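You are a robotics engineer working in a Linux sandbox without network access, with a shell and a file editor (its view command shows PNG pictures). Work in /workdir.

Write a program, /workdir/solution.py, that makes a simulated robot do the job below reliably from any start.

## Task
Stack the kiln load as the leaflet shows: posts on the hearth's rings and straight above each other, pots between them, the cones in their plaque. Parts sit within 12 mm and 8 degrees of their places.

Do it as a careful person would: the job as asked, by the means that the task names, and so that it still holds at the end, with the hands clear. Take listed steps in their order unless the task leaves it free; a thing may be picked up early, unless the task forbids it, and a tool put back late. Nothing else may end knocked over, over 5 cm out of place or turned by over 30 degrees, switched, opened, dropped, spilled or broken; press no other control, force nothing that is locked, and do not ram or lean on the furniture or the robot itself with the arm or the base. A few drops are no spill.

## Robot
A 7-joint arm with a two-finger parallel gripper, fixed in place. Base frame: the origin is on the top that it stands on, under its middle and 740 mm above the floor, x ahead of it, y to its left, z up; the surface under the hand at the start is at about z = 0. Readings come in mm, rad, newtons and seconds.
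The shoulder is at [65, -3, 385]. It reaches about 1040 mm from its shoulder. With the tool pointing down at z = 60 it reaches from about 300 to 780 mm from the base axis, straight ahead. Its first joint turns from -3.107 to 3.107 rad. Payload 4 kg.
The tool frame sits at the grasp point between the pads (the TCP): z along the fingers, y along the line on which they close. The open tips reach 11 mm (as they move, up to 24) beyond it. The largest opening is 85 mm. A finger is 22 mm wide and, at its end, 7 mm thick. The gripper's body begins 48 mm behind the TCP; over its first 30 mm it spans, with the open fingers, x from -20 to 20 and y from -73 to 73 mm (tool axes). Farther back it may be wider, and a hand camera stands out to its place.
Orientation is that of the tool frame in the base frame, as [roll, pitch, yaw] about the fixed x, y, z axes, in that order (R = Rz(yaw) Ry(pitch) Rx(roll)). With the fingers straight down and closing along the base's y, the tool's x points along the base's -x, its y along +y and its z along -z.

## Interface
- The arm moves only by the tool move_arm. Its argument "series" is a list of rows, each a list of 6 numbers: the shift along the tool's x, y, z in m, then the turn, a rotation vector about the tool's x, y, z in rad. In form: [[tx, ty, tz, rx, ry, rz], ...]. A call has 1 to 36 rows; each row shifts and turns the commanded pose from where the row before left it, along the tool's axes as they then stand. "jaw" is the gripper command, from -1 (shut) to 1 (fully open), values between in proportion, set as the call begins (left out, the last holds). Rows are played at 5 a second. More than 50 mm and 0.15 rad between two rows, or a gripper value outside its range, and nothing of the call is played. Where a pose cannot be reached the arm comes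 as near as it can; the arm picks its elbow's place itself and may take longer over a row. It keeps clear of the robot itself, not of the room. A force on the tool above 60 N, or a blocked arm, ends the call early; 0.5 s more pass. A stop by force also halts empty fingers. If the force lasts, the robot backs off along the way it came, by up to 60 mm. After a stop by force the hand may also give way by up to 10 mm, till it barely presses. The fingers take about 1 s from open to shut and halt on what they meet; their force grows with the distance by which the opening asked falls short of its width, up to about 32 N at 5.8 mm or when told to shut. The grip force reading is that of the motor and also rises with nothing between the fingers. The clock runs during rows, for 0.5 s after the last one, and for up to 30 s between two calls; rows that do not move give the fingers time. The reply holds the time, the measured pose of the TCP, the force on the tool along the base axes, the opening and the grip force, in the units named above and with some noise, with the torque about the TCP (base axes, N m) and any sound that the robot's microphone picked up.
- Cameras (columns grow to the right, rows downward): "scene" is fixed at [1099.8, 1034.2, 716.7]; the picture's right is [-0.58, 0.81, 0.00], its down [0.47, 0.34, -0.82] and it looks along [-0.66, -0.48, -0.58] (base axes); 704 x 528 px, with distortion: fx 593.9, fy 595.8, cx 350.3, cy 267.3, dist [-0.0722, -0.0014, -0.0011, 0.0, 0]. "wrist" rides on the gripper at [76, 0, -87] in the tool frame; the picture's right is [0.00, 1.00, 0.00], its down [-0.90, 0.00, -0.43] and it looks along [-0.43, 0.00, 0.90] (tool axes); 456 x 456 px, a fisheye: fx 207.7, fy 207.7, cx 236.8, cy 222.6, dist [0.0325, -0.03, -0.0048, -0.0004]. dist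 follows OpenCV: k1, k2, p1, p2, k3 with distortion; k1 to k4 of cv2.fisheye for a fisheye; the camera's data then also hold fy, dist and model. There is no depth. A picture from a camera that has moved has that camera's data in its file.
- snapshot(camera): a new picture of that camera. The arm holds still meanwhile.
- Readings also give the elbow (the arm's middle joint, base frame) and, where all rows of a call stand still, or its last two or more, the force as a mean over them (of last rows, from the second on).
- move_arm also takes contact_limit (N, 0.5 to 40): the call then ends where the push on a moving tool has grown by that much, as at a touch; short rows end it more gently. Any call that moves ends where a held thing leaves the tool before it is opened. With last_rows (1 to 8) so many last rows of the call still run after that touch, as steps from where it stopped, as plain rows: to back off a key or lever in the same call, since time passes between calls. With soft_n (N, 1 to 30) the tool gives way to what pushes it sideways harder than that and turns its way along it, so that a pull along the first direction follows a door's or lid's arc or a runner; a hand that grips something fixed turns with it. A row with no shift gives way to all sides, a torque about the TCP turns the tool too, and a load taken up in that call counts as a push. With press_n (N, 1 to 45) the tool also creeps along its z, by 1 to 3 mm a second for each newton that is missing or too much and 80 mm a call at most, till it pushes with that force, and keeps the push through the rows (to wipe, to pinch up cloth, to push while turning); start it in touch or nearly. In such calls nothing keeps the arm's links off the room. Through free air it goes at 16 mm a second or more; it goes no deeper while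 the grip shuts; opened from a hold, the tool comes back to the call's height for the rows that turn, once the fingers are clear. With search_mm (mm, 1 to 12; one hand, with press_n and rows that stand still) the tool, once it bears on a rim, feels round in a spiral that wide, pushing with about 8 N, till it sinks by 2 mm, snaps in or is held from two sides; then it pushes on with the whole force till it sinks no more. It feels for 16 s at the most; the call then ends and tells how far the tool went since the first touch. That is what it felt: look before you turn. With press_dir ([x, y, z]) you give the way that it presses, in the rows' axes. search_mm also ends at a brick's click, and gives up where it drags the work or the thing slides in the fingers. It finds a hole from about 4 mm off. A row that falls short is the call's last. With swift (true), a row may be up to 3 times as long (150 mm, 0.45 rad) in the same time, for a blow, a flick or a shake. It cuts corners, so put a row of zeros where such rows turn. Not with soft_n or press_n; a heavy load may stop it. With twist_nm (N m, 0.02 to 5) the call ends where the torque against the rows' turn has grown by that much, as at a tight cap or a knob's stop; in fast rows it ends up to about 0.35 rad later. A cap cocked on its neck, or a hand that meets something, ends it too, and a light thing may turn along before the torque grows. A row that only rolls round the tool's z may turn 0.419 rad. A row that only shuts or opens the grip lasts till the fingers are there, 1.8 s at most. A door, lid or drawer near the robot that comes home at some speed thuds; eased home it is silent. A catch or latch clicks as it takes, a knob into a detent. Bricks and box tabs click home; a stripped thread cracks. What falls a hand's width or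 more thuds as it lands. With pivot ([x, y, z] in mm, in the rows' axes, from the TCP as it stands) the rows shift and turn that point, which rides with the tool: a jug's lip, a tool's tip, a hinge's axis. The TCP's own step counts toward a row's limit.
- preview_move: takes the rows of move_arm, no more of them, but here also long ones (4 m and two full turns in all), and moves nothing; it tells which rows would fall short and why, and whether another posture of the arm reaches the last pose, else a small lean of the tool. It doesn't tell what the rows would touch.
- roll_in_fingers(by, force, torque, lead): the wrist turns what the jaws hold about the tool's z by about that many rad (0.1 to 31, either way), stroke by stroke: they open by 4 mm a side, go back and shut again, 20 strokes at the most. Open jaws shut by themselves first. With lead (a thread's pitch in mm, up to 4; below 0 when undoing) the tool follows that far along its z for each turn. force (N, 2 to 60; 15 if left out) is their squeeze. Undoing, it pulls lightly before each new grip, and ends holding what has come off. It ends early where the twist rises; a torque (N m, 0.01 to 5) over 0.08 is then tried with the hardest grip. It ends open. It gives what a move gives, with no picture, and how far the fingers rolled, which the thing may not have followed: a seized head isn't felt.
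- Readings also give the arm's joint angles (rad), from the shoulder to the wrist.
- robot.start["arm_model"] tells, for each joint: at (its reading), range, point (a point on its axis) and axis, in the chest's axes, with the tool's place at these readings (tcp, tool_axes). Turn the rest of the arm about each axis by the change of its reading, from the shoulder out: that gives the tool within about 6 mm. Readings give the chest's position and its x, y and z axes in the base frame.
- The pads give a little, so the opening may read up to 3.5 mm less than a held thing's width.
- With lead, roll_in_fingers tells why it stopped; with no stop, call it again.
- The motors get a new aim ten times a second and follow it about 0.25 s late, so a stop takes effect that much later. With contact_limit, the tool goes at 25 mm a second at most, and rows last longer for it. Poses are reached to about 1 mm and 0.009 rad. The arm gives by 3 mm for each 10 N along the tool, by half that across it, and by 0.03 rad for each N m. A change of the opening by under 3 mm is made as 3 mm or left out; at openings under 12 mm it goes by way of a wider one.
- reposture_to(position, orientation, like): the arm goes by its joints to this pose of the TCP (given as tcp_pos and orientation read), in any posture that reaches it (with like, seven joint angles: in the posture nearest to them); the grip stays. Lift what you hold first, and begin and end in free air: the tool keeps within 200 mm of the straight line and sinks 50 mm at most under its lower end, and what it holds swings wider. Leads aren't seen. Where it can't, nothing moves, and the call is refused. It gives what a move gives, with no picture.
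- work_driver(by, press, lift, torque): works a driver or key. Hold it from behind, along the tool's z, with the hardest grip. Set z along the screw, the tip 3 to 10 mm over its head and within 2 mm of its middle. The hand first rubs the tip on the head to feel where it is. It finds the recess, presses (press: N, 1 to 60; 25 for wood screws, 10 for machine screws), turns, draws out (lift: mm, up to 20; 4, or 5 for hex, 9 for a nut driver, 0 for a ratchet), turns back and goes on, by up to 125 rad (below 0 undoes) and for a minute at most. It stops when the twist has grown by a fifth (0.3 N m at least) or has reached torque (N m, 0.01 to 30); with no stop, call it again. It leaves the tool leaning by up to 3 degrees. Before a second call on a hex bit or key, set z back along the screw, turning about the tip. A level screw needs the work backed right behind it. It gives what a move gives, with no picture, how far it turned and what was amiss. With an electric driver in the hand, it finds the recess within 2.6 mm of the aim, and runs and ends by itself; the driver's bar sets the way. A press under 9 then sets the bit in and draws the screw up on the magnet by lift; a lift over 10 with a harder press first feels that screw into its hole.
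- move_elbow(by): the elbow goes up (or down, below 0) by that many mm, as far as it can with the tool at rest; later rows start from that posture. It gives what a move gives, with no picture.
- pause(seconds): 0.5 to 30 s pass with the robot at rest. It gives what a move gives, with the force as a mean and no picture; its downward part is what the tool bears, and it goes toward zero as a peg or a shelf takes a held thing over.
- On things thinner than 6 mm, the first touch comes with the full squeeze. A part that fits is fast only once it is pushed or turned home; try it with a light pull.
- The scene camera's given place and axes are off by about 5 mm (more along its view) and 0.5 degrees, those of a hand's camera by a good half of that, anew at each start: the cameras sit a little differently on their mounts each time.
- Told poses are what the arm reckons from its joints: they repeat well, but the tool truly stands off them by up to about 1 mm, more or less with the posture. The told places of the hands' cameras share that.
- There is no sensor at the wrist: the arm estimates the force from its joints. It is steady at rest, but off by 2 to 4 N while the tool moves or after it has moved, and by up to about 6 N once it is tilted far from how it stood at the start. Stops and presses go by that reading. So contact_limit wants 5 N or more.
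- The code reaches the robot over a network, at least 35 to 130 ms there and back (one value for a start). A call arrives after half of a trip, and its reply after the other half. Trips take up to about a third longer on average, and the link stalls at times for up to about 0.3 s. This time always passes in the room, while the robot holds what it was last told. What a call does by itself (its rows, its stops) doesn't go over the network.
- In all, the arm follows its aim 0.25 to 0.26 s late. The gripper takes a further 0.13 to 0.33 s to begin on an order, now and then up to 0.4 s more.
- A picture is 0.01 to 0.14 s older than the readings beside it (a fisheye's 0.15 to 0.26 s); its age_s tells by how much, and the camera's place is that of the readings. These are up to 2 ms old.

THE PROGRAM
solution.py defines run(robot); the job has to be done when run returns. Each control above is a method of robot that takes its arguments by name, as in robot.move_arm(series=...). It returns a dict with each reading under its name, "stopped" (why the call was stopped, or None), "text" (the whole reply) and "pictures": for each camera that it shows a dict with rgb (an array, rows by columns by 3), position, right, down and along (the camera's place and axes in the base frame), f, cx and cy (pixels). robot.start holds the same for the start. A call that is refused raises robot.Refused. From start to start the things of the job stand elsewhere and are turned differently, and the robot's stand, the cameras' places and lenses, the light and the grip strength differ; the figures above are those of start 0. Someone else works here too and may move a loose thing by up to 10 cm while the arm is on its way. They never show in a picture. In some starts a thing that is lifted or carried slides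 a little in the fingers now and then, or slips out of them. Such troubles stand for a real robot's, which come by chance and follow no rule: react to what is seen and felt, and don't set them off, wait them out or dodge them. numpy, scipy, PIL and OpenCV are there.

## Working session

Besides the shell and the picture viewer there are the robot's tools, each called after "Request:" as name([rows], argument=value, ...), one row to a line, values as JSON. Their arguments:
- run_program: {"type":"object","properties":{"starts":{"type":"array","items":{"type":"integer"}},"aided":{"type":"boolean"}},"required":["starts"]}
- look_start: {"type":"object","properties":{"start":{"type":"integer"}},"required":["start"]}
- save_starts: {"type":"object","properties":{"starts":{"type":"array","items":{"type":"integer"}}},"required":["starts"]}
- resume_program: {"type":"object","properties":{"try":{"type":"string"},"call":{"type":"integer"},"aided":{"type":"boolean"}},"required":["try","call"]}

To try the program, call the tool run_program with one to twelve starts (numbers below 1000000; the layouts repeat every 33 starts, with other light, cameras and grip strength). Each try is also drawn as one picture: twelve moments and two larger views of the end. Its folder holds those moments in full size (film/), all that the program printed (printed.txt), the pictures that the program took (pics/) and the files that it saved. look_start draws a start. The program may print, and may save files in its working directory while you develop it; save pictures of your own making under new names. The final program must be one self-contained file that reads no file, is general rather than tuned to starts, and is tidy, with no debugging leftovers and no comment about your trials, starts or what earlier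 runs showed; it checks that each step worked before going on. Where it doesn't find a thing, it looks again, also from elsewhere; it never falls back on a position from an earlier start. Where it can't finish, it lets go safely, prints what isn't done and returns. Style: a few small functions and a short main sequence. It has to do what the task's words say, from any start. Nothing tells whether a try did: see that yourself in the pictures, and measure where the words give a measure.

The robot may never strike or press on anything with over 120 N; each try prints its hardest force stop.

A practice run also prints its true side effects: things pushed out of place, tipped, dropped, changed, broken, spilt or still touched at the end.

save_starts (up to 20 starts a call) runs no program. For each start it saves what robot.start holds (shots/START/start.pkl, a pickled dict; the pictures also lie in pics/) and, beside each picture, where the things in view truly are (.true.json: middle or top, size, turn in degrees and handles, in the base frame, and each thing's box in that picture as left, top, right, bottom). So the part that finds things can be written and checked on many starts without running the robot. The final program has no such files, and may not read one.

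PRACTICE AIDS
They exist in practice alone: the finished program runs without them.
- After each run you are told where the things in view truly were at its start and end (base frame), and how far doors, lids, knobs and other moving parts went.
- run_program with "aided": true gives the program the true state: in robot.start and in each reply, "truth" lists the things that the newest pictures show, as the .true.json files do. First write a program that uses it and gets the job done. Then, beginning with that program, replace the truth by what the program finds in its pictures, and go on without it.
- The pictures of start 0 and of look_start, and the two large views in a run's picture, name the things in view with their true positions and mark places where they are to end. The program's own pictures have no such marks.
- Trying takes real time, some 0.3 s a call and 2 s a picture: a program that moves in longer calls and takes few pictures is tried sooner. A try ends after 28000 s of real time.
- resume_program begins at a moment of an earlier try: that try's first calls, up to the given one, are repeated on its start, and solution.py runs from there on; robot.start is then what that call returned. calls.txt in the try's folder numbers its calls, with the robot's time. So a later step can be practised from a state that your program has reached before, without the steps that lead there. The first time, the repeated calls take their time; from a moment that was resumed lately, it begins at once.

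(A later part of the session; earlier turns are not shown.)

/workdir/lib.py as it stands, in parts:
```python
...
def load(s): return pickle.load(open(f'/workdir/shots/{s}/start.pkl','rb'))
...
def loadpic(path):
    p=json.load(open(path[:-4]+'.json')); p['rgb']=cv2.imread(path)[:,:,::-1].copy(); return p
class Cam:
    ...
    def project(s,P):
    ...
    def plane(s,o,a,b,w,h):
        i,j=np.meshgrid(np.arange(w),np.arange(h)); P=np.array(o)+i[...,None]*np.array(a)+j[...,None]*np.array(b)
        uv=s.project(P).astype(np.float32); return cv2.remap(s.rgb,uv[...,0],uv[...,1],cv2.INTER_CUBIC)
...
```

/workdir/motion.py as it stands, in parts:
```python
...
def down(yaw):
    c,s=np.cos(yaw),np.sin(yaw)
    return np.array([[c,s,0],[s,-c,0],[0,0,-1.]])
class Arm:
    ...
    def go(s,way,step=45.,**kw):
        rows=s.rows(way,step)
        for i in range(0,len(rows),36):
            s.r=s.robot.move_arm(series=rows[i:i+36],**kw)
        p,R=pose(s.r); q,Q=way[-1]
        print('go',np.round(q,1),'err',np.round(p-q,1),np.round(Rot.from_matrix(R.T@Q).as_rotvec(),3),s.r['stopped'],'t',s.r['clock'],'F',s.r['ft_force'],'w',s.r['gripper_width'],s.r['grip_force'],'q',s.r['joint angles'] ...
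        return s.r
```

View /workdir/tmp/a.png

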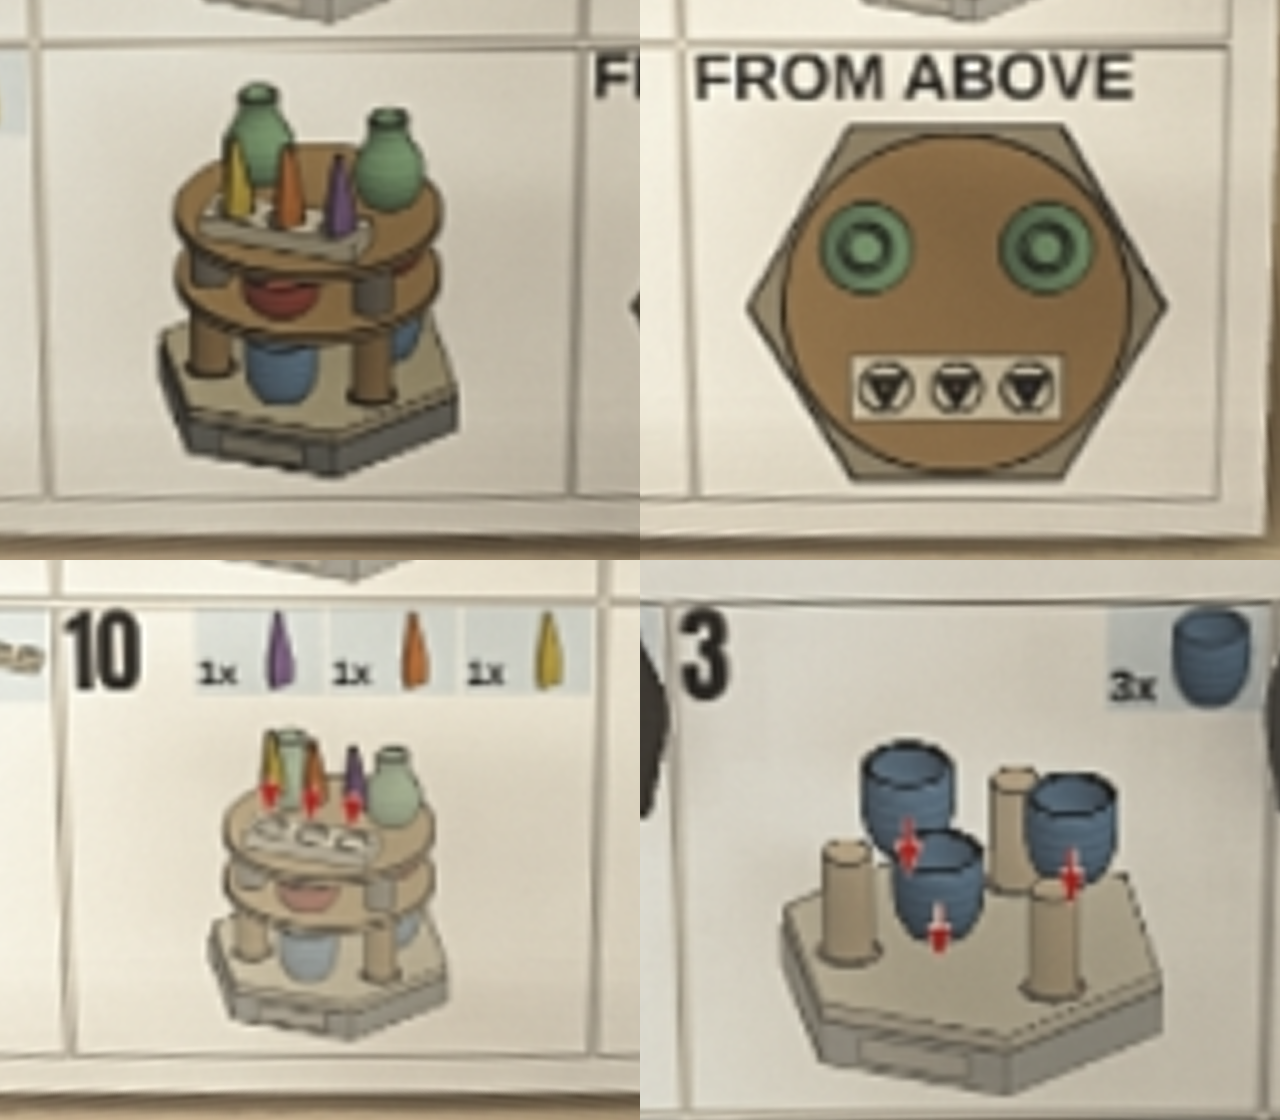

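```bash
cd /workdir; python3 - <<'E'
from lib import *
import glob
fs=sorted(glob.glob('runs/004_start0/pics/*_wrist.png'))
ims=[cv2.resize(cv2.imread(f),None,fx=1.5,fy=1.5,interpolation=cv2.INTER_CUBIC) for f in fs[-5:-1]]
cv2.imwrite('tmp/a.png',np.vstack([np.hstack(ims[:2]),np.hstack(ims[2:])]))
E
```

```text
(no output)
```

View /workdir/tmp/a.png

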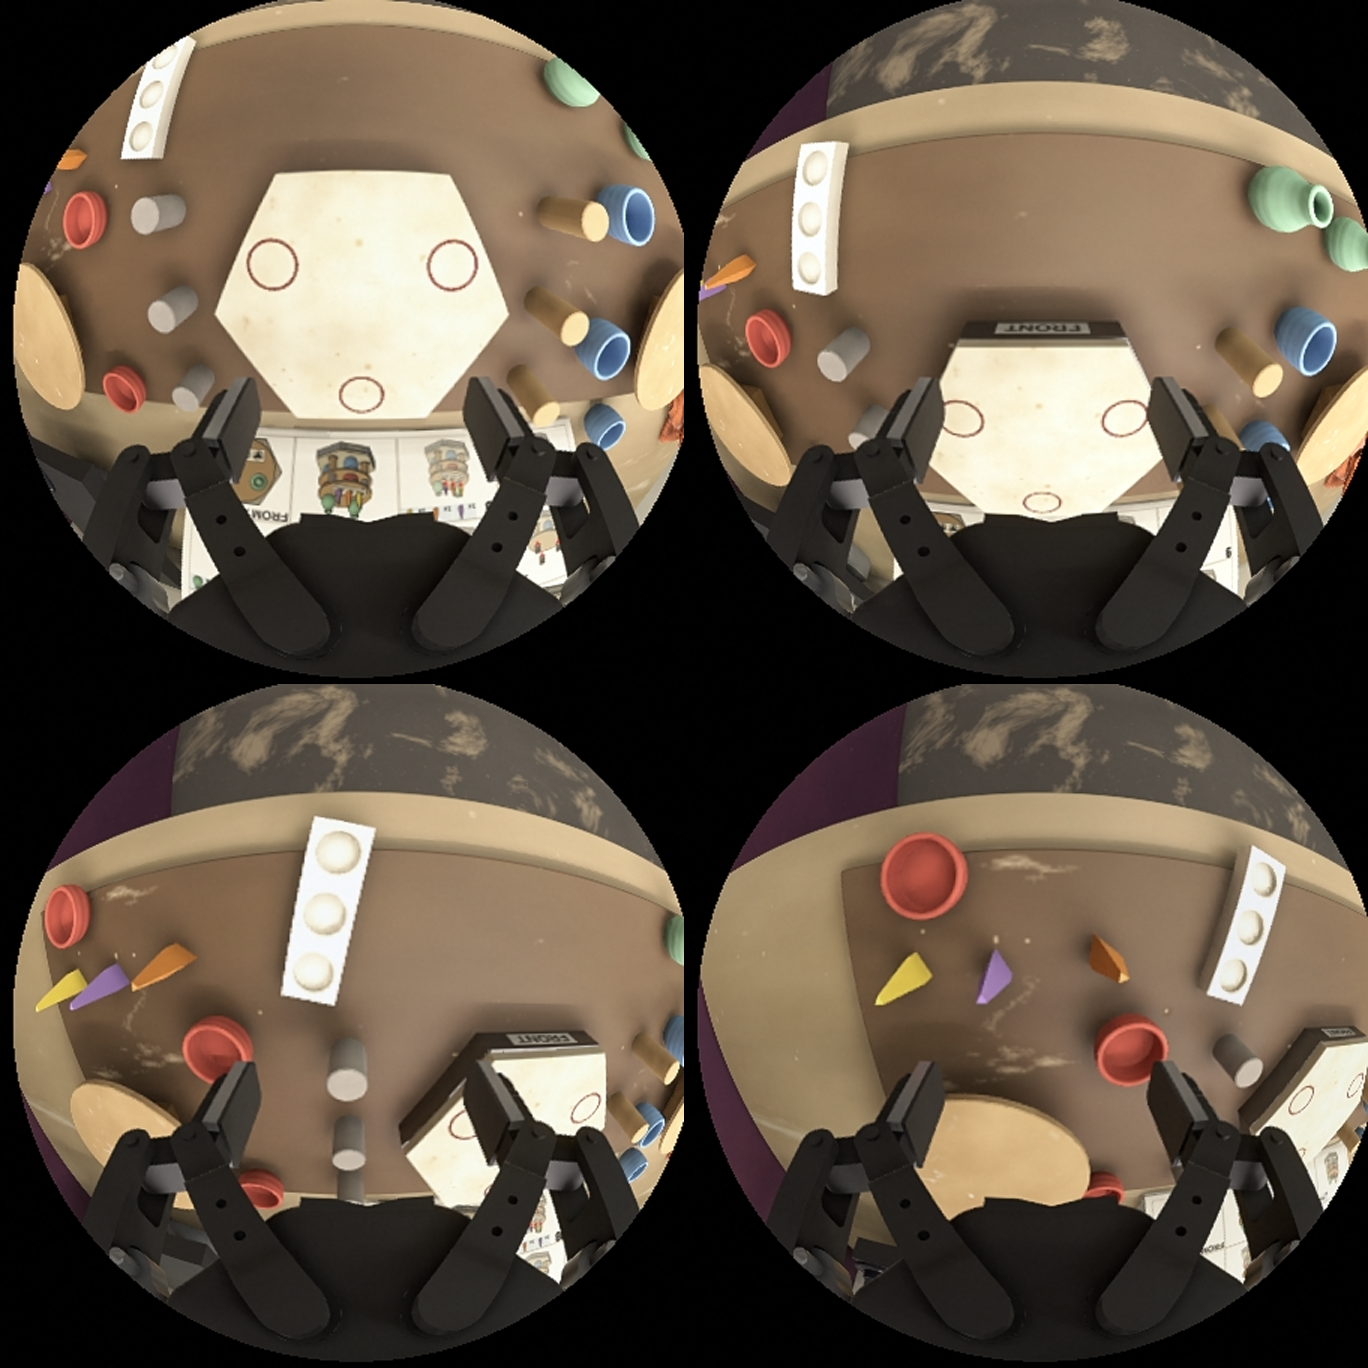

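```bash
cd /workdir; cat >> lib.py <<'E'
def ortho(cam,z,x0,x1,y0,y1,s=1.0):
    """top view, x to the right, y up"""
    return cam.plane([x0,y1,z],[s,0,0],[0,-s,0],int((x1-x0)/s),int((y1-y0)/s))
def grid(im,x0,x1,y0,y1,s,step=100):
    im=np.ascontiguousarray(im)
    for x in range(int(np.ceil(x0/step))*step,int(x1),step):
        cv2.line(im,(int((x-x0)/s),0),(int((x-x0)/s),im.shape[0]),(0,255,255),1); cv2.putText(im,str(x),(int((x-x0)/s)+2,12),0,.4,(255,0,0),1)
    for y in range(int(np.ceil(y0/step))*step,int(y1),step):
        cv2.line(im,(0,int((y1-y)/s)),(im.shape[1],int((y1-y)/s)),(0,255,255),1); cv2.putText(im,str(y),(2,int((y1-y)/s)-2),0,.4,(255,0,0),1)
    return im
def save(n,im): cv2.imwrite(f'/workdir/tmp/{n}.png',np.ascontiguousarray(im[:,:,::-1]))
E
python3 - <<'E'
from lib import *
b=(-400,1300,-300,750)
save('a',grid(ortho(Cam(load(24)['pictures']['scene']),0,*b,1.3),*b,1.3))
E
```

```text
(no output)
```

View /workdir/tmp/a.png

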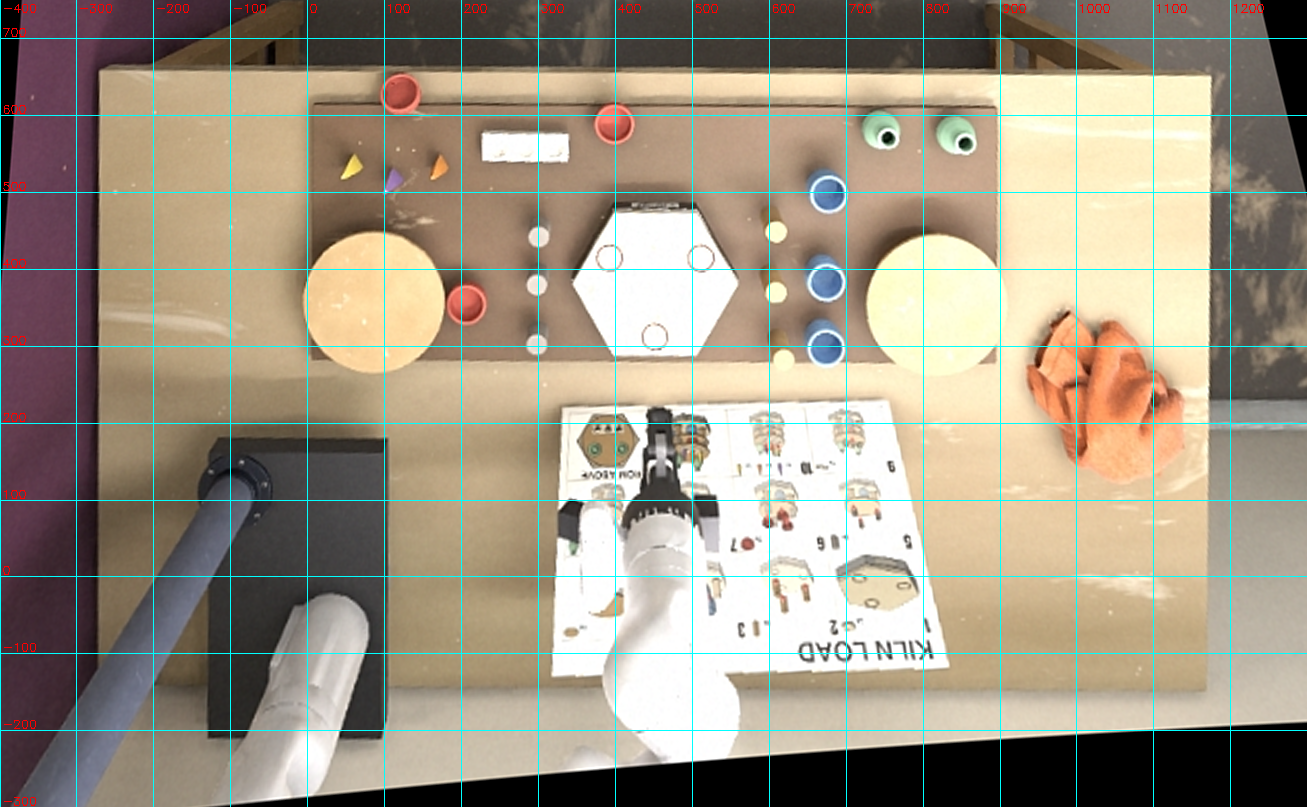

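```bash
cd /workdir; cat >> motion.py <<'E'
def aim(head,tilt,flip=False):
    """tool z leans by tilt toward heading; camera on top (or below if flip)"""
    h=np.array([np.cos(head),np.sin(head),0]); z=h*np.sin(tilt)+np.array([0,0,-np.cos(tilt)]); x=h*np.cos(tilt)+np.array([0,0,np.sin(tilt)])
    if flip: x=-x
    return np.array([x,np.cross(z,x),z]).T
E
cat motion.py > solution.py; cat >> solution.py <<'E'
def run(robot):
    a=Arm(robot); d=np.radians
    def shot(p,h,t=0,f=False,scene=False,via=None):
        R=aim(d(h),d(t),f)
        a.go(([(via,R)] if via else [])+[(p,R)]); robot.snapshot(camera='wrist')
        if scene: robot.snapshot(camera='scene')
    a.go([([450,400,300],down(d(170)))])
    shot([450,400,130],170,scene=True)
    shot([450,400,130],90)
    shot([450,400,130],0,scene=True)
    shot([450,400,130],-80,scene=True)
    shot([450,400,230],0)
    shot([420,400,100],20,30)
    # cups, vases, tall posts
    shot([590,480,130],20,20)
    shot([560,540,110],30,35)
    shot([500,560,90],20,45)
    shot([520,500,130],0,60,scene=True)
    # plaque, cones
    shot([300,550,100],90,0,via=[350,500,200])
    shot([290,560,70],0,0)
    shot([290,560,70],160,0)
    shot([160,535,100],170,0,via=[290,560,120])
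    shot([110,535,100],90,0)
    shot([110,535,100],0,0)
    shot([110,500,100],-30,0)
    shot([60,535,100],0,0)
    shot([160,480,100],90,0)
    shot([110,450,110],90,30)
    shot([210,470,80],90,0,via=[160,480,130])
    # side views, camera low
    a.go([([210,520,200],aim(d(90),0))])
    shot([100,560,110],90,0)
    shot([100,600,110],90,0)
    shot([-60,400,110],170,0,via=[0,500,200])
    shot([-30,380,60],170,-20)
    a.go([([-30,380,200],aim(d(170),0))])
    shot([300,400,250],70,80,scene=True,via=[250,450,250]) if False else None
    shot([400,600,250],60,90,scene=True)
E
```

```text
(no output)
```

Request:
run_program(starts=[0])

```text
start 0: the program ran to its end; ended at 70 s after 60 calls; force stops 0; side effects: none; picture: runs/005_start0/film.png
truly, at the start (base frame, mm): tall kiln post middle [598.0, 325.0, 42.0], turned -180.0 degrees; sake cup middle [745.0, 252.0, 23.0], turned -97.0 degrees; tall kiln post middle [598.0, 400.0, 42.0], turned -180.0 degrees; sake cup middle [668.0, 368.0, 35.0], turned -172.0 degrees; tall kiln post middle [598.0, 475.0, 42.0], turned -180.0 degrees; sake cup middle [663.0, 489.0, 35.0], turned -180.0 degrees; round kiln shelf middle [800.0, 380.0, 56.0], turned -180.0 degrees; short kiln post middle [302.0, 325.0, 32.0], turned 180.0 degrees; sauce dish middle [208.0, 313.0, 26.0], turned -96.0 degrees; short kiln post middle [302.0, 400.0, 32.0], turned 180.0 degrees; sauce dish middle [210.0, 486.0, 26.0], turned -26.0 degrees; short kiln post middle [302.0, 475.0, 32.0], turned -180.0 degrees; sauce dish middle [82.0, 601.0, 26.0], turned 149.0 degrees; round kiln shelf middle [100.0, 380.0, 56.0], turned -180.0 degrees; bud vase middle [706.0, 574.0, 43.0], turned -104.0 degrees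; bud vase middle [610.0, 591.0, 43.0], turned 169.0 degrees
truly, at the end (base frame, mm): tall kiln post middle [598.0, 325.0, 42.0], turned -180.0 degrees; sake cup middle [745.0, 252.0, 23.0], turned -97.0 degrees; tall kiln post middle [598.0, 400.0, 42.0], turned -180.0 degrees; sake cup middle [668.0, 368.0, 35.0], turned -172.0 degrees; tall kiln post middle [598.0, 475.0, 42.0], turned -180.0 degrees; sake cup middle [663.0, 489.0, 35.0], turned -180.0 degrees; round kiln shelf middle [800.0, 380.0, 56.0], turned -180.0 degrees; short kiln post middle [302.0, 325.0, 32.0], turned 180.0 degrees; sauce dish middle [208.0, 313.0, 26.0], turned -96.0 degrees; short kiln post middle [302.0, 400.0, 32.0], turned 180.0 degrees; sauce dish middle [210.0, 486.0, 26.0], turned -26.0 degrees; short kiln post middle [302.0, 475.0, 32.0], turned -180.0 degrees; sauce dish middle [82.0, 601.0, 26.0], turned 149.0 degrees; round kiln shelf middle [100.0, 380.0, 56.0], turned -180.0 degrees; bud vase middle [706.0, 574.0, 43.0], turned -104.0 degrees; bud vase middle [610.0, 591.0, 43.0], turned 169.0 degrees
err [ 1.2 -0.1 -0.8] [-0.006 -0.    -0.001] None t 36.6 F [0.8, 0.8, 0.0] w 85.2 0.1 q [1.157, 1.077, -0.042, 1.21, 0.049, 0.86, 1.585] []
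go [160 535 100] err [-1.3 -0.9 -0.1] [0.007 0.003 0.002] None t 38.3 F [1.1, 1.0, -1.0] w 85.2 0.0 q [1.349, 0.911, -0.068, 1.503, 0.087, 0.723, 1.513] []
go [110 535 100] err [ 0.4  1.1 -0.3] [-0.    -0.001 -0.002] None t 41.0 F [1.2, 2.5, 1.4] w 85.2 0.1 q [1.641, 0.915, 0.284, 1.524, -0.332, 0.75, 0.353] []
go [110 535 100] err [ 0.  -0.4 -0.1] [0.002 0.004 0.001] None t 44.2 F [0.8, 1.3, -0.1] w 85.2 0.1 q [1.85, 0.99, 0.67, 1.538, -0.74, 0.885, -0.913] []
go [110 500 100] err [-0.3 -0.4 -0.2] [ 0.002  0.    -0.   ] None t 45.7 F [1.6, 1.7, -0.5] w 85.2 0.1 q [1.901, 0.958, 0.724, 1.676, -0.819, 0.84, -1.332] []
go [ 60 535 100] err [ 0.2  0.3 -0.4] [ 0.006 -0.005  0.005] None t 47.2 F [1.6, 1.9, -0.9] w 85.2 0.2 q [1.895, 0.962, 0.569, 1.538, -0.63, 0.838, -1.084] []
go [160 480 100] err [-0.6  0.   0.2] [ 0.002 -0.003  0.002] None t 50.3 F [-0.7, 1.4, 0.2] w 85.2 0.0 q [1.445, 0.831, 0.127, 1.712, -0.164, 0.606, 0.349] []
go [110 450 110] err [-0.1  0.1 -0.3] [ 0.    -0.001 -0.003] None t 52.1 F [0.6, -0.5, -0.5] w 85.2 0.0 q [1.187, 0.784, -0.286, 2.346, -0.182, -0.49, 0.412] []
go [210 470  80] err [-0.4  0.   0.4] [-0.008 -0.003  0.002] None t 54.5 F [1.0, 1.2, 0.0] w 85.2 0.1 q [1.3, 0.874, 0.072, 1.696, -0.115, 0.574, 0.415] []
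go [210 520 200] err [ 0.   0.1 -0.2] [0.007 0.007 0.   ] None t 55.8 F [-0.1, 1.0, -1.1] w 85.2 0.1 q [1.349, 0.75, 0.099, 1.445, -0.073, 0.955, 0.337] []
go [100 560 110] err [-0.2  0.9 -0.1] [ 0.002  0.002 -0.002] None t 57.1 F [0.0, 0.6, 0.2] w 85.2 0.1 q [1.557, 0.925, 0.105, 1.414, -0.113, 0.808, 0.154] []
go [100 600 110] err [ 0.4 -0.1 -0.2] [-0.001 -0.    -0.002] None t 58.0 F [1.1, 1.2, -0.7] w 85.2 0.2 q [1.553, 0.997, 0.103, 1.241, -0.11, 0.909, 0.14] []
go [-60 400 110] err [ 0.2 -0.2 -0.4] [ 0.006 -0.     0.002] None t 61.7 F [2.3, 1.4, -0.7] w 85.2 0.2 q [1.74, 0.731, -0.175, 1.962, 0.265, 0.466, 0.86] []
go [-30 380  60] err [ 0.6 -0.1  0.3] [-0.004 -0.003 -0.   ] None t 63.9 F [0.2, 0.6, 0.1] w 85.2 0.0 q [1.899, 0.918, -0.175, 1.866, 0.674, 0.702, 0.353] []
go [-30 380 200] err [-0.7  0.  -0.1] [0.008 0.002 0.004] None t 65.5 F [1.4, 1.5, -0.1] w 85.2 0.1 q [1.449, 0.543, -0.496, 1.983, 0.398, 0.705, 0.778] []
go [400 600 250] err [ 1.1 -1.5 -2.8] [ 0.007  0.006 -0.003] None t 69.7 F [-1.9, -0.6, 0.5] w 85.2 0.1 q [0.661, 1.255, -0.546, 2.0, 0.164, -1.532, 0.517] []
```

```bash
cd /workdir; cat > tmp/sheet.py <<'E'
import sys,cv2,numpy as np,os
out,cols,sc=sys.argv[1],int(sys.argv[2]),float(sys.argv[3]); ims=[]
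for f in sys.argv[4:]:
    im=cv2.imread(f); im=cv2.resize(im,None,fx=sc,fy=sc,interpolation=cv2.INTER_AREA if sc<1 else cv2.INTER_CUBIC)
    cv2.putText(im,os.path.basename(f)[:-4],(3,14),0,.5,(0,255,255),1); ims.append(im)
H=max(i.shape[0] for i in ims);W=max(i.shape[1] for i in ims)
ims=[cv2.copyMakeBorder(i,0,H-i.shape[0],0,W-i.shape[1],0) for i in ims]
while len(ims)%cols: ims.append(ims[0]*0)
cv2.imwrite(out,np.vstack([np.hstack(ims[i:i+cols]) for i in range(0,len(ims),cols)]))
E
ls runs/005_start0/pics/*.png | xargs -n1 basename | tr '\n' ' '; python3 tmp/sheet.py tmp/a.png 5 0.65 $(ls runs/005_start0/pics/*wrist.png | tail -n +2 | head -25); python3 tmp/sheet.py tmp/b.png 2 1 $(ls runs/005_start0/pics/*scene.png | tail -n 4)
```

```text
000_scene.png 000_wrist.png 003_wrist.png 004_scene.png 006_wrist.png 009_wrist.png 010_scene.png 012_wrist.png 013_scene.png 015_wrist.png 017_wrist.png 020_wrist.png 022_wrist.png 024_wrist.png 027_wrist.png 028_scene.png 030_wrist.png 033_wrist.png 035_wrist.png 038_wrist.png 040_wrist.png 043_wrist.png 045_wrist.png 047_wrist.png 050_wrist.png 052_wrist.png 054_wrist.png 058_wrist.png 060_wrist.png 063_wrist.png 065_wrist.png 069_wrist.png 070_scene.png 
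```

View /workdir/tmp/a.png

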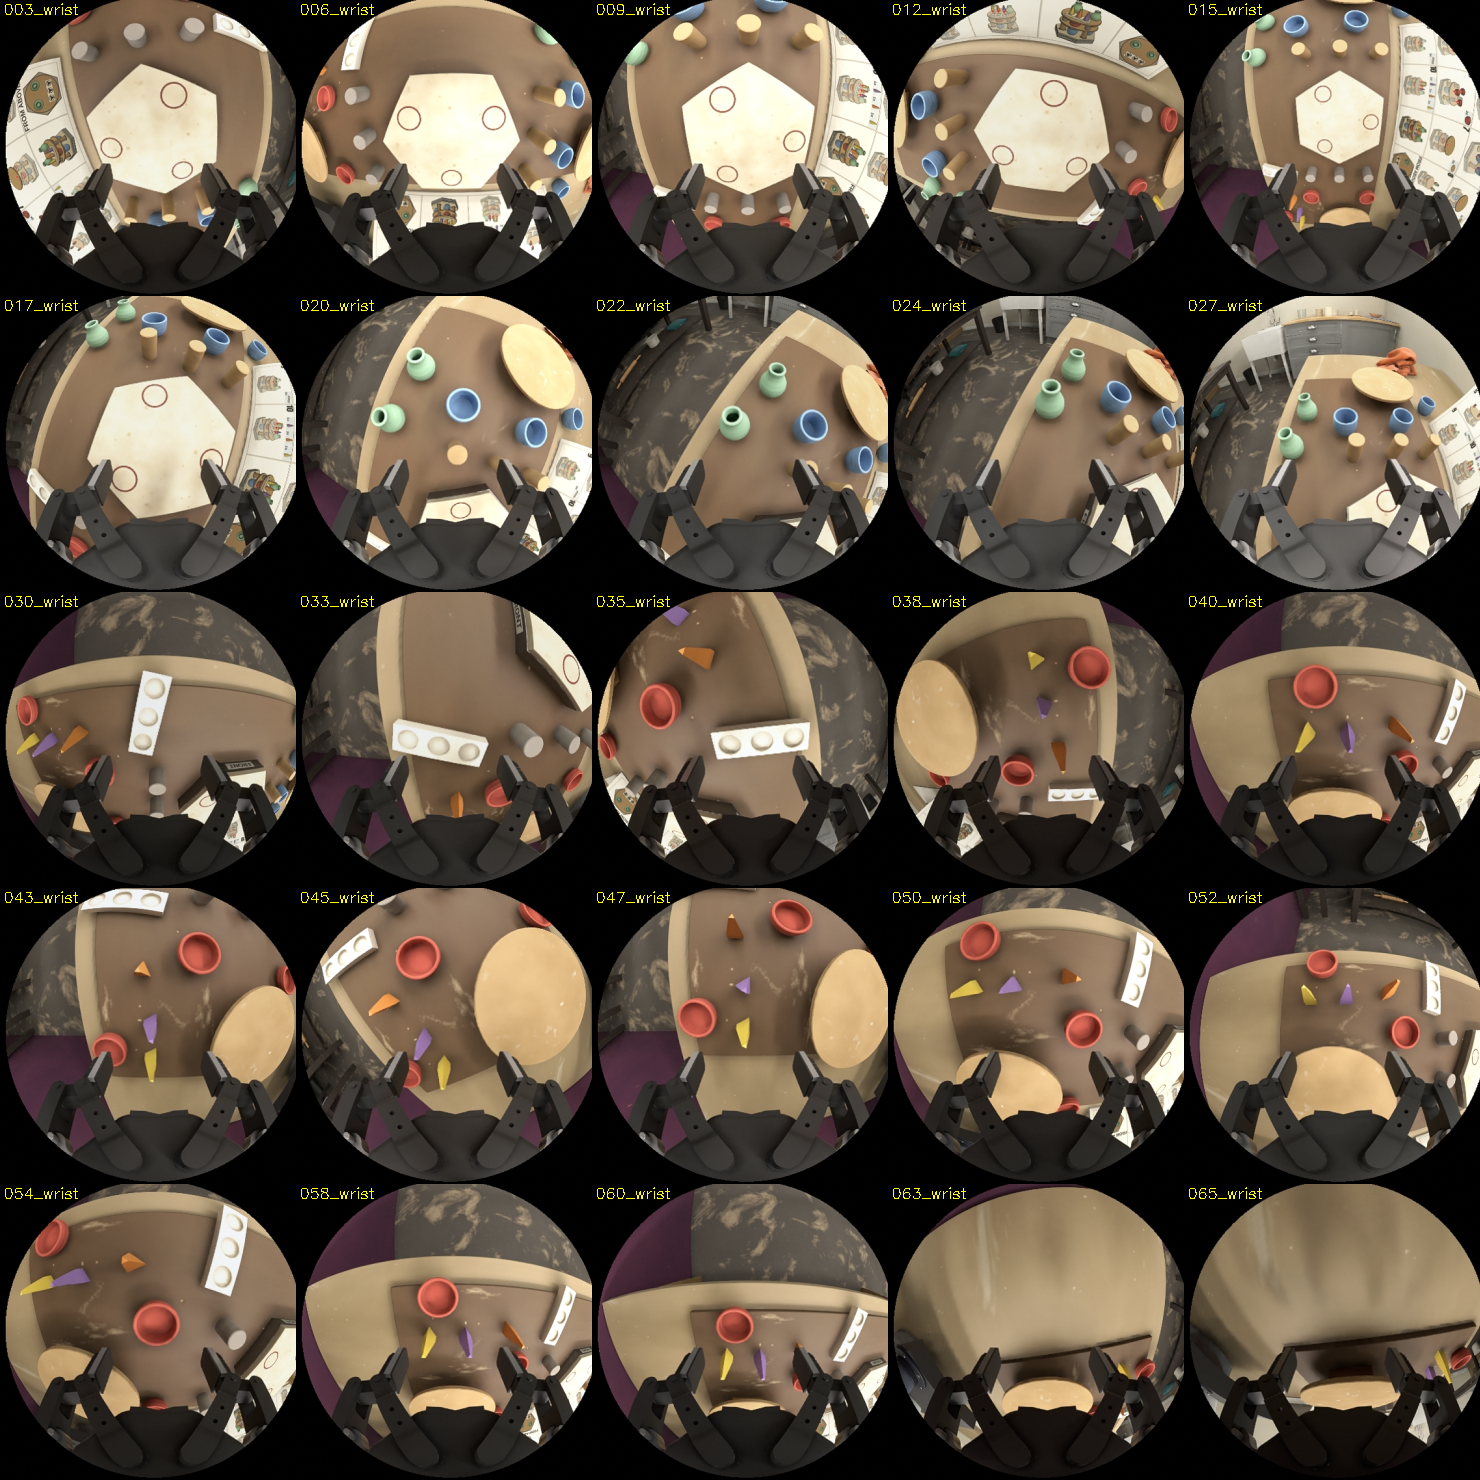

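View /workdir/tmp/b.png

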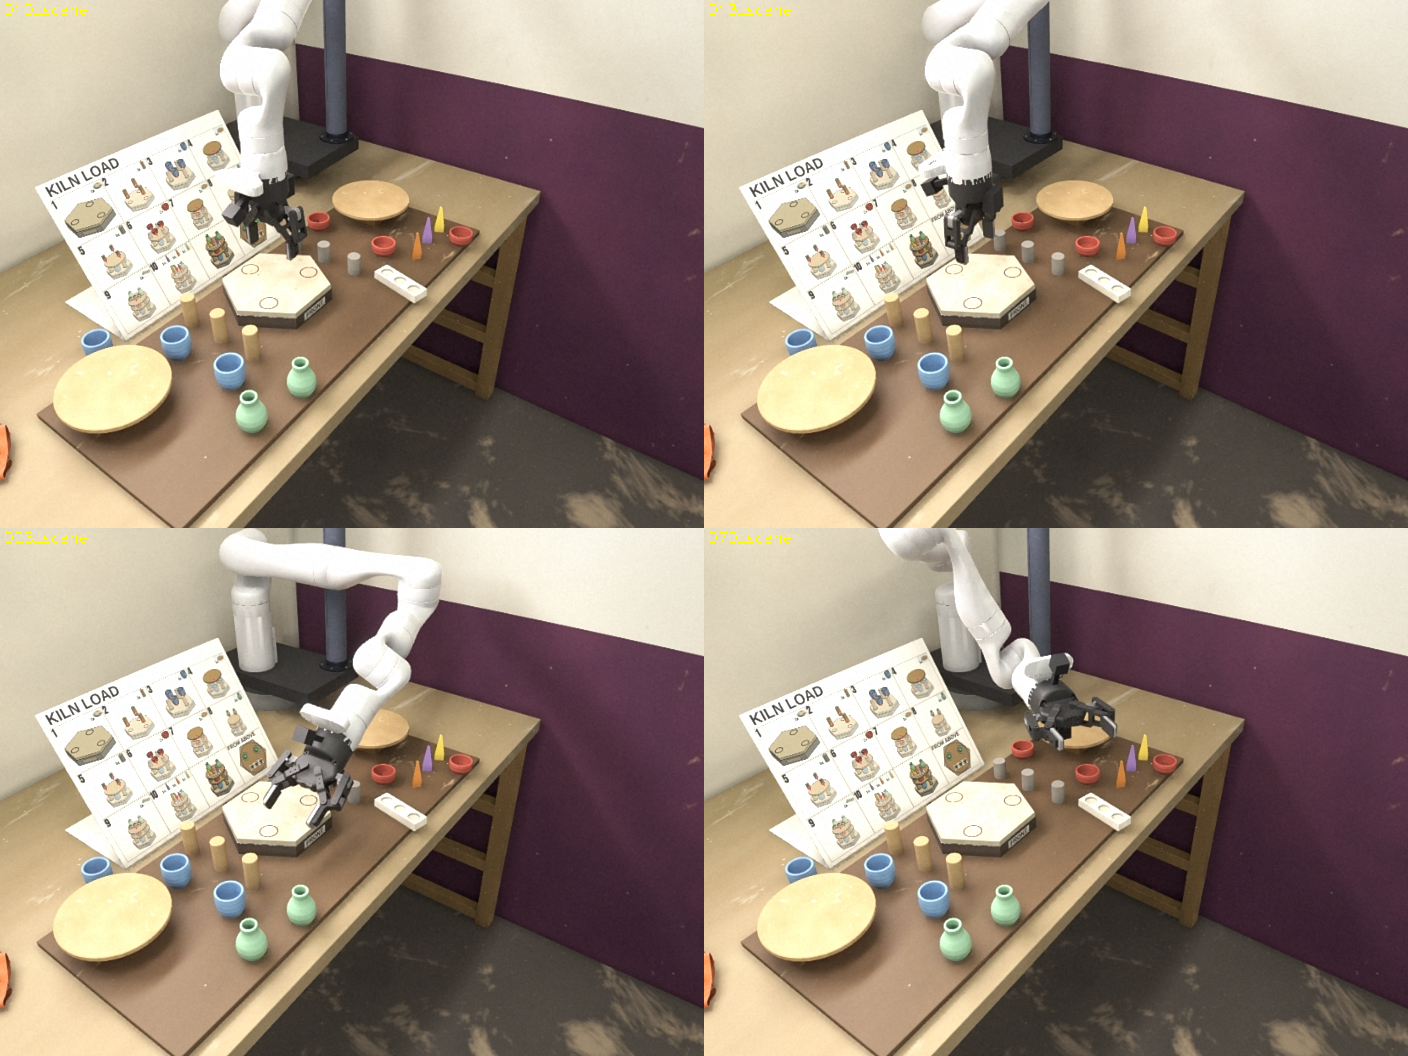

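```bash
cd /workdir; cat > tmp/cal.py <<'E'
from lib import *
from scipy.optimize import least_squares
from scipy.spatial.transform import Rotation as Rot
from scipy.ndimage import map_coordinates
import copy
def W(n,run='005_start0'): return Cam(loadpic(f'runs/{run}/pics/{n:03d}_wrist.png'))
def corr(c,e):
    d=copy.copy(c); d.pos=c.pos+c.R.T@e[:3]; d.R=Rot.from_rotvec(e[3:6]).as_matrix()@c.R; return d
def samp(im,uv): return map_coordinates(im,[uv[...,1],uv[...,0]],order=1,mode='nearest')
if __name__=='__main__':
    cams=[W(n) for n in (3,6,9,12,15,17)]
    th=np.linspace(0,2*np.pi,48,endpoint=False); U=np.stack([np.cos(th),np.sin(th),0*th],-1)
    x=np.array([0,0,0,0,0,0, 450,390,0,42,68,15.5])
    def rings(x):
        return np.concatenate([np.array([x[6]+x[10]*np.cos(a+x[8]),x[7]+x[10]*np.sin(a+x[8]),x[9]])+x[11]*U for a in np.radians([-90,30,150])])
    for L in (8,8,5,3,2,2):
        obs=[]
        for c in cams:
            d=corr(c,x); P=rings(x); uv=d.project(P); n=d.project(P+np.tile(U,(3,1)))-uv; n/=np.linalg.norm(n,axis=1,keepdims=True)
            t=np.arange(-L,L+.01,.1); g=cv2.GaussianBlur(c.rgb[...,1].astype(np.float32),(0,0),.8)
            pr=samp(g,uv[:,None]+n[:,None]*t[:,None]); k=pr.argmin(1); ok=(pr.max(1)-pr.min(1)>20)&(pr.min(1)>70)&(k>0)&(k<len(t)-1)
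            obs.append((uv+n*t[k][:,None],n,ok))
        def res(x): return np.concatenate([((corr(c,x).project(rings(x))-o)*n).sum(1)[ok] for c,(o,n,ok) in zip(cams,obs)])
        s=least_squares(res,x,loss='soft_l1',f_scale=.3,x_scale=[1]*3+[.01]*3+[1,1,.01,1,1,1]); x=s.x
        print(x.round(4),np.std(res(x)),len(res(x)))
    np.save('tmp/e0.npy',x[:6])
    print(np.sqrt(np.diag(np.linalg.inv(s.jac.T@s.jac)))*.3)
E
PYTHONPATH=. python3 tmp/cal.py
```

```text
Traceback (most recent call last):
  File "/workdir/tmp/cal.py", line 1, in <module>
    from lib import *
  File "/workdir/lib.py", line 1, in <module>
    import pickle,json,cv2,numpy as np
ModuleNotFoundError: No module named 'cv2'
```

```bash
cd /workdir; echo $PYTHONPATH; mv tmp/cal.py cal.py; python3 cal.py
```

```text
[-2.269100e+00  1.453700e+00 -1.726500e+00  8.000000e-04 -5.000000e-04
 -3.120000e-02  4.489242e+02  3.983311e+02 -2.650000e-02  4.646030e+01
  6.725570e+01  1.458740e+01] 3.6091801208193224 608
[-4.536500e+00  1.251200e+00 -4.284600e+00  5.300000e-03 -1.100000e-02
  1.210000e-02  4.488853e+02  3.998878e+02  1.760000e-02  4.836400e+01
  6.710320e+01  1.614290e+01] 0.9201151783155838 801
[-4.920700e+00  1.499100e+00 -3.222300e+00  4.300000e-03 -1.330000e-02
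  1.520000e-02  4.488988e+02  3.998917e+02  2.120000e-02  4.855810e+01
  6.666240e+01  1.606000e+01] 0.47424162388986607 833
[-5.008900e+00  1.458400e+00 -3.386900e+00  4.700000e-03 -1.380000e-02
  1.720000e-02  4.488916e+02  3.998949e+02  2.320000e-02  4.862850e+01
  6.669570e+01  1.607010e+01] 0.42666334389886074 843
[-5.062300e+00  1.476200e+00 -3.297300e+00  4.700000e-03 -1.410000e-02
  1.760000e-02  4.488912e+02  3.998907e+02  2.380000e-02  4.864990e+01
  6.665120e+01  1.605920e+01] 0.405296006495623 842
[-5.043300e+00  1.456700e+00 -3.401500e+00  4.800000e-03 -1.400000e-02
  1.730000e-02  4.488927e+02  3.998902e+02  2.350000e-02  4.864700e+01
  6.668810e+01  1.606720e+01] 0.4071867074407919 842
[0.36337761 0.16124776 0.4110942  0.0007308  0.00199639 0.00400104
 0.02441507 0.02405563 0.00440086 0.16550751 0.15642705 0.04040382]
```

```bash
cd /workdir; cat >> cal.py <<'E'
def view(c,P,size=90,n=450):
    """pinhole-like view of the plane through P facing the camera, up = +z"""
    P=np.array(P,float); v=P-c.pos; v/=np.linalg.norm(v); r=np.cross(v,[0,0,1.]); r/=np.linalg.norm(r); d=np.cross(v,r); s=size/n
    return c.plane(P-r*size/2-d*size/2,r*s,d*s,n,n)
E
python3 - <<'E'
from cal import *
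e=np.load('tmp/e0.npy')
L=[(24,(610,591,43)),(24,(663,489,35)),(40,(210,486,26)),(54,(160,540,38)),(65,(100,380,36)),(33,(300,560,20)),(35,(175,540,38)),(24,(706,574,43))]
ims=[view(corr(W(n),e),P,{65:220,33:130}.get(n,90),370) for n,P in L]
save('a',np.vstack([np.hstack(ims[:4]),np.hstack(ims[4:])]))
E
```

```text
(no output)
```

View /workdir/tmp/a.png

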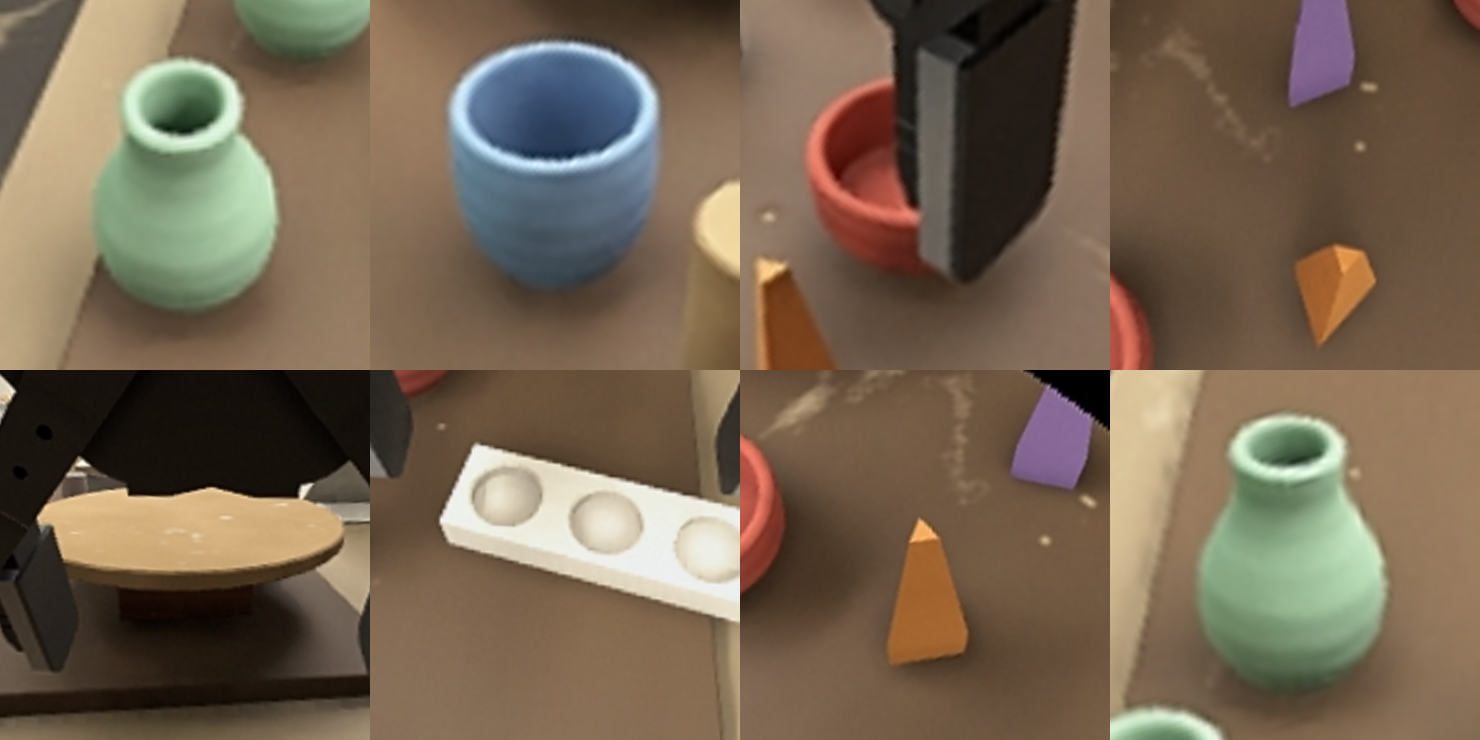

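```bash
cd /workdir; cat > shapefit.py <<'E'
from cal import *
def lathe(prof,n=40,ph=0):
    a=np.arange(n)*2*np.pi/n+ph
    return np.array([[r*np.cos(t),r*np.sin(t),z] for r,z in prof for t in a])
def sil(pieces,eye,n=60):
    allp=np.vstack(pieces); v=allp.mean(0)-eye; v/=np.linalg.norm(v); a=np.cross(v,[.3,.2,.9]); a/=np.linalg.norm(a); b=np.cross(v,a)
    Q=[(((p-eye)@np.array([a,b]).T)/((p-eye)@v)[:,None]*1000).astype(np.float32) for p in pieces]
    H=[cv2.convexHull(q,returnPoints=False).ravel() for q in Q]; out=[];off=0
    for k,(p,q,h) in enumerate(zip(pieces,Q,H)):
        h2=np.roll(h,-1); e=q[h2]-q[h]; l=np.linalg.norm(e,axis=1); cum=np.r_[0,np.cumsum(l)]
        s=(np.arange(n)+.5)/n*cum[-1]; i=np.searchsorted(cum,s)-1; w=(s-cum[i])/l[i]
        nn=np.c_[e[i,1],-e[i,0]]/l[i][:,None]; pt=q[h[i]]+e[i]*w[:,None]
        keep=np.array([all(cv2.pointPolygonTest(Q[j][H[j]],tuple(map(float,x+m*3)),False)<0 for j in range(len(Q)) if j!=k) for x,m in zip(pt,nn)])
        out.append(np.c_[h[i]+off,h2[i]+off,w,nn@np.array([a,b])][keep]); off+=len(p)
    o=np.vstack(out); return o[:,0].astype(int),o[:,1].astype(int),o[:,2:3],o[:,3:]
GM=None
def gmask():
    global GM
    if GM is None:
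        m=np.max([cv2.imread(f'runs/005_start0/pics/{n:03d}_wrist.png').max(2) for n in (3,6,9,12,63,65,54)],0)
        sd=np.std([cv2.imread(f'runs/005_start0/pics/{n:03d}_wrist.png').astype(float)[...,2]-cv2.imread(f'runs/005_start0/pics/{n:03d}_wrist.png')[...,0] for n in (3,6,9,12,63,65,54,40,33)],0)
        m=(sd<5)&(m<150); m=cv2.morphologyEx(m.astype(np.uint8),cv2.MORPH_OPEN,np.ones((5,5))); m[:250,60:400]=0
        GM=cv2.dilate(m,np.ones((11,11)))
    return GM
def edges(c,P,N,L,chan=None):
    uv=c.project(P); n=c.project(P+N)-uv; n/=np.linalg.norm(n,axis=1,keepdims=True)
    t=np.arange(-L-1,L+1.01,.125); pts=(uv[:,None]+n[:,None]*t[:,None]).astype(np.float32)
    im=cv2.GaussianBlur(c.rgb.astype(np.float32),(0,0),.6)
    pr=cv2.remap(im,pts[...,0],pts[...,1],cv2.INTER_CUBIC)
    g=pr[:,16:]-pr[:,:-16]
    g=np.linalg.norm(g,axis=2) if chan is None else -(g@np.array(chan,float))
    t=t[8:-8]; k=g.argmax(1); ok=(g.max(1)>14)&(k>0)&(k<len(t)-1)
    ok&=(cv2.remap(gmask(),uv[None,:,0].astype(np.float32),uv[None,:,1].astype(np.float32),0,borderValue=1)[0]==0)&(np.linalg.norm(uv-c.c,axis=1)<212)
    return uv+n*t[k][:,None],n,ok
def fit(model,x,cams,chan=None,Ls=(7,5,4,3,2,2,1.5),prior=None,show=None):
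    x=np.array(x,float); x0=x.copy()
    for L in Ls:
        obs=[]
        for c in cams:
            pcs=model(x); V=np.vstack(pcs); i,j,w,N=sil(pcs,c.pos); P=V[i]*(1-w)+V[j]*w
            o,n,ok=edges(c,P,N,L,chan); obs.append((i[ok],j[ok],w[ok],o[ok],n[ok]))
        def res(x):
            V=np.vstack(model(x))
            return np.concatenate([((c.project(V[i]*(1-w)+V[j]*w)-o)*n).sum(1) for c,(i,j,w,o,n) in zip(cams,obs)]+[(x-x0)*.05])
        x=least_squares(res,x,loss='cauchy',f_scale=max(.3,L/4)).x
    print(x.round(2),'mad',np.median(abs(res(x))).round(2),len(res(x)))
    if show:
        ims=[]
        for c,ob in zip(cams,obs):
            V=np.vstack(model(x)); m=c.project(V.mean(0)); r=np.abs(c.project(V)-m).max()*1.2; s=100/r
            im=cv2.warpAffine(c.rgb,np.array([[s,0,100-s*m[0]],[0,s,100-s*m[1]]]),(200,200),flags=cv2.INTER_CUBIC)
            i,j,w,N=sil(model(x),c.pos)
            for p in c.project(V[i]*(1-w)+V[j]*w): cv2.circle(im,tuple(np.round((p-m)*s+100).astype(int)),1,(0,255,255),-1)
            ims.append(im)
        show.append(np.hstack((ims+[ims[0]*0]*7)[:7]))
    return x
def place(V,x,y,z,yaw=0): return V@Rot.from_euler('z',yaw,degrees=True).as_matrix().T+[x,y,z]
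E
cat > tmp/bundle.py <<'E'
from shapefit import *
e=np.load('tmp/e0.npy'); e[5]=0
def cams(ns): return [corr(W(n),e) for n in ns]
# camera error from the posts, whose places are known
posts=[(598,325,60),(598,400,60),(598,475,60),(302,325,40),(302,400,40),(302,475,40)]
ns=(3,6,9,12,15,17,20,22,24,27,30,33,40,50,52,54)
raw=[W(n) for n in ns]
V=[place(lathe([(13,0),(13,h)]),x,y,12) for x,y,h in posts]
for L in (5,3,2,2,1.5):
    obs=[]
    for k,c in enumerate(raw):
        d=corr(c,e)
        for v in V:
            if np.linalg.norm(d.project(v.mean(0))-d.c)>190 or np.linalg.norm(v.mean(0)-d.pos)>330: continue
            i,j,w,N=sil([v],d.pos,40); P=v[i]*(1-w)+v[j]*w; o,n,ok=edges(d,P,N,L); obs.append((k,P[ok],o[ok],n[ok]))
    def res(e): 
        cs=[corr(c,e) for c in raw]
        return np.concatenate([((cs[k].project(P)-o)*n).sum(1) for k,P,o,n in obs])
    e=least_squares(res,e,loss='cauchy',f_scale=.5,x_scale=[1]*3+[.01]*3).x; print(e.round(4),np.median(abs(res(e))),np.median(res(e)))
np.save('tmp/e1.npy',e)
for k in range(len(raw)):
    ob=[o for o in obs if o[0]==k]
    if not ob: continue
    d=corr(raw[k],e); A=np.vstack([o[3] for o in ob]); b=np.concatenate([((d.project(P)-o)*n).sum(1) for _,P,o,n in ob])
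    if len(b)>10: print(ns[k],len(b),least_squares(lambda s:A@s[:2]+s[2]-b,[0,0,0],loss='cauchy',f_scale=.4).x.round(2))
E
python3 tmp/bundle.py
```

```text
[-1.9032e+00  2.1328e+00 -1.5154e+00 -2.7000e-03  2.7000e-03 -1.1000e-03] 0.7066625897764509 0.44726769634974184
[-1.8800e+00  2.1923e+00 -1.5084e+00 -3.3000e-03  2.5000e-03 -1.7000e-03] 0.6205966303059446 0.3599850474980275
[-1.9102e+00  2.1791e+00 -1.5275e+00 -3.2000e-03  2.5000e-03 -1.9000e-03] 0.6008307325947948 0.2792558669854613
[-1.8918e+00  2.1976e+00 -1.5234e+00 -3.3000e-03  2.6000e-03 -1.8000e-03] 0.5237687210968761 0.26072383066143423
[-1.8825e+00  2.2642e+00 -1.5012e+00 -3.6000e-03  2.5000e-03 -2.1000e-03] 0.5248662096510838 0.23890291857305893
3 151 [0.22 1.19 0.36]
6 183 [0.39 0.03 0.38]
9 192 [-0.42 -0.45  0.27]
12 177 [-1.15  0.46  0.21]
15 99 [0.66 0.22 0.16]
17 112 [ 0.76 -0.45  0.3 ]
20 58 [-0.24  0.8   0.2 ]
22 14 [ 1.12 -0.54  0.17]
24 65 [-0.57 -0.91  0.23]
27 96 [-0.16 -0.55  0.27]
30 44 [0.56 0.76 0.01]
33 65 [-0.14 -0.6   0.41]
40 40 [0.17 0.16 0.33]
50 55 [-0.58 -0.53  0.42]
52 58 [0.56 0.27 0.39]
54 50 [0.09 0.21 0.29]
```

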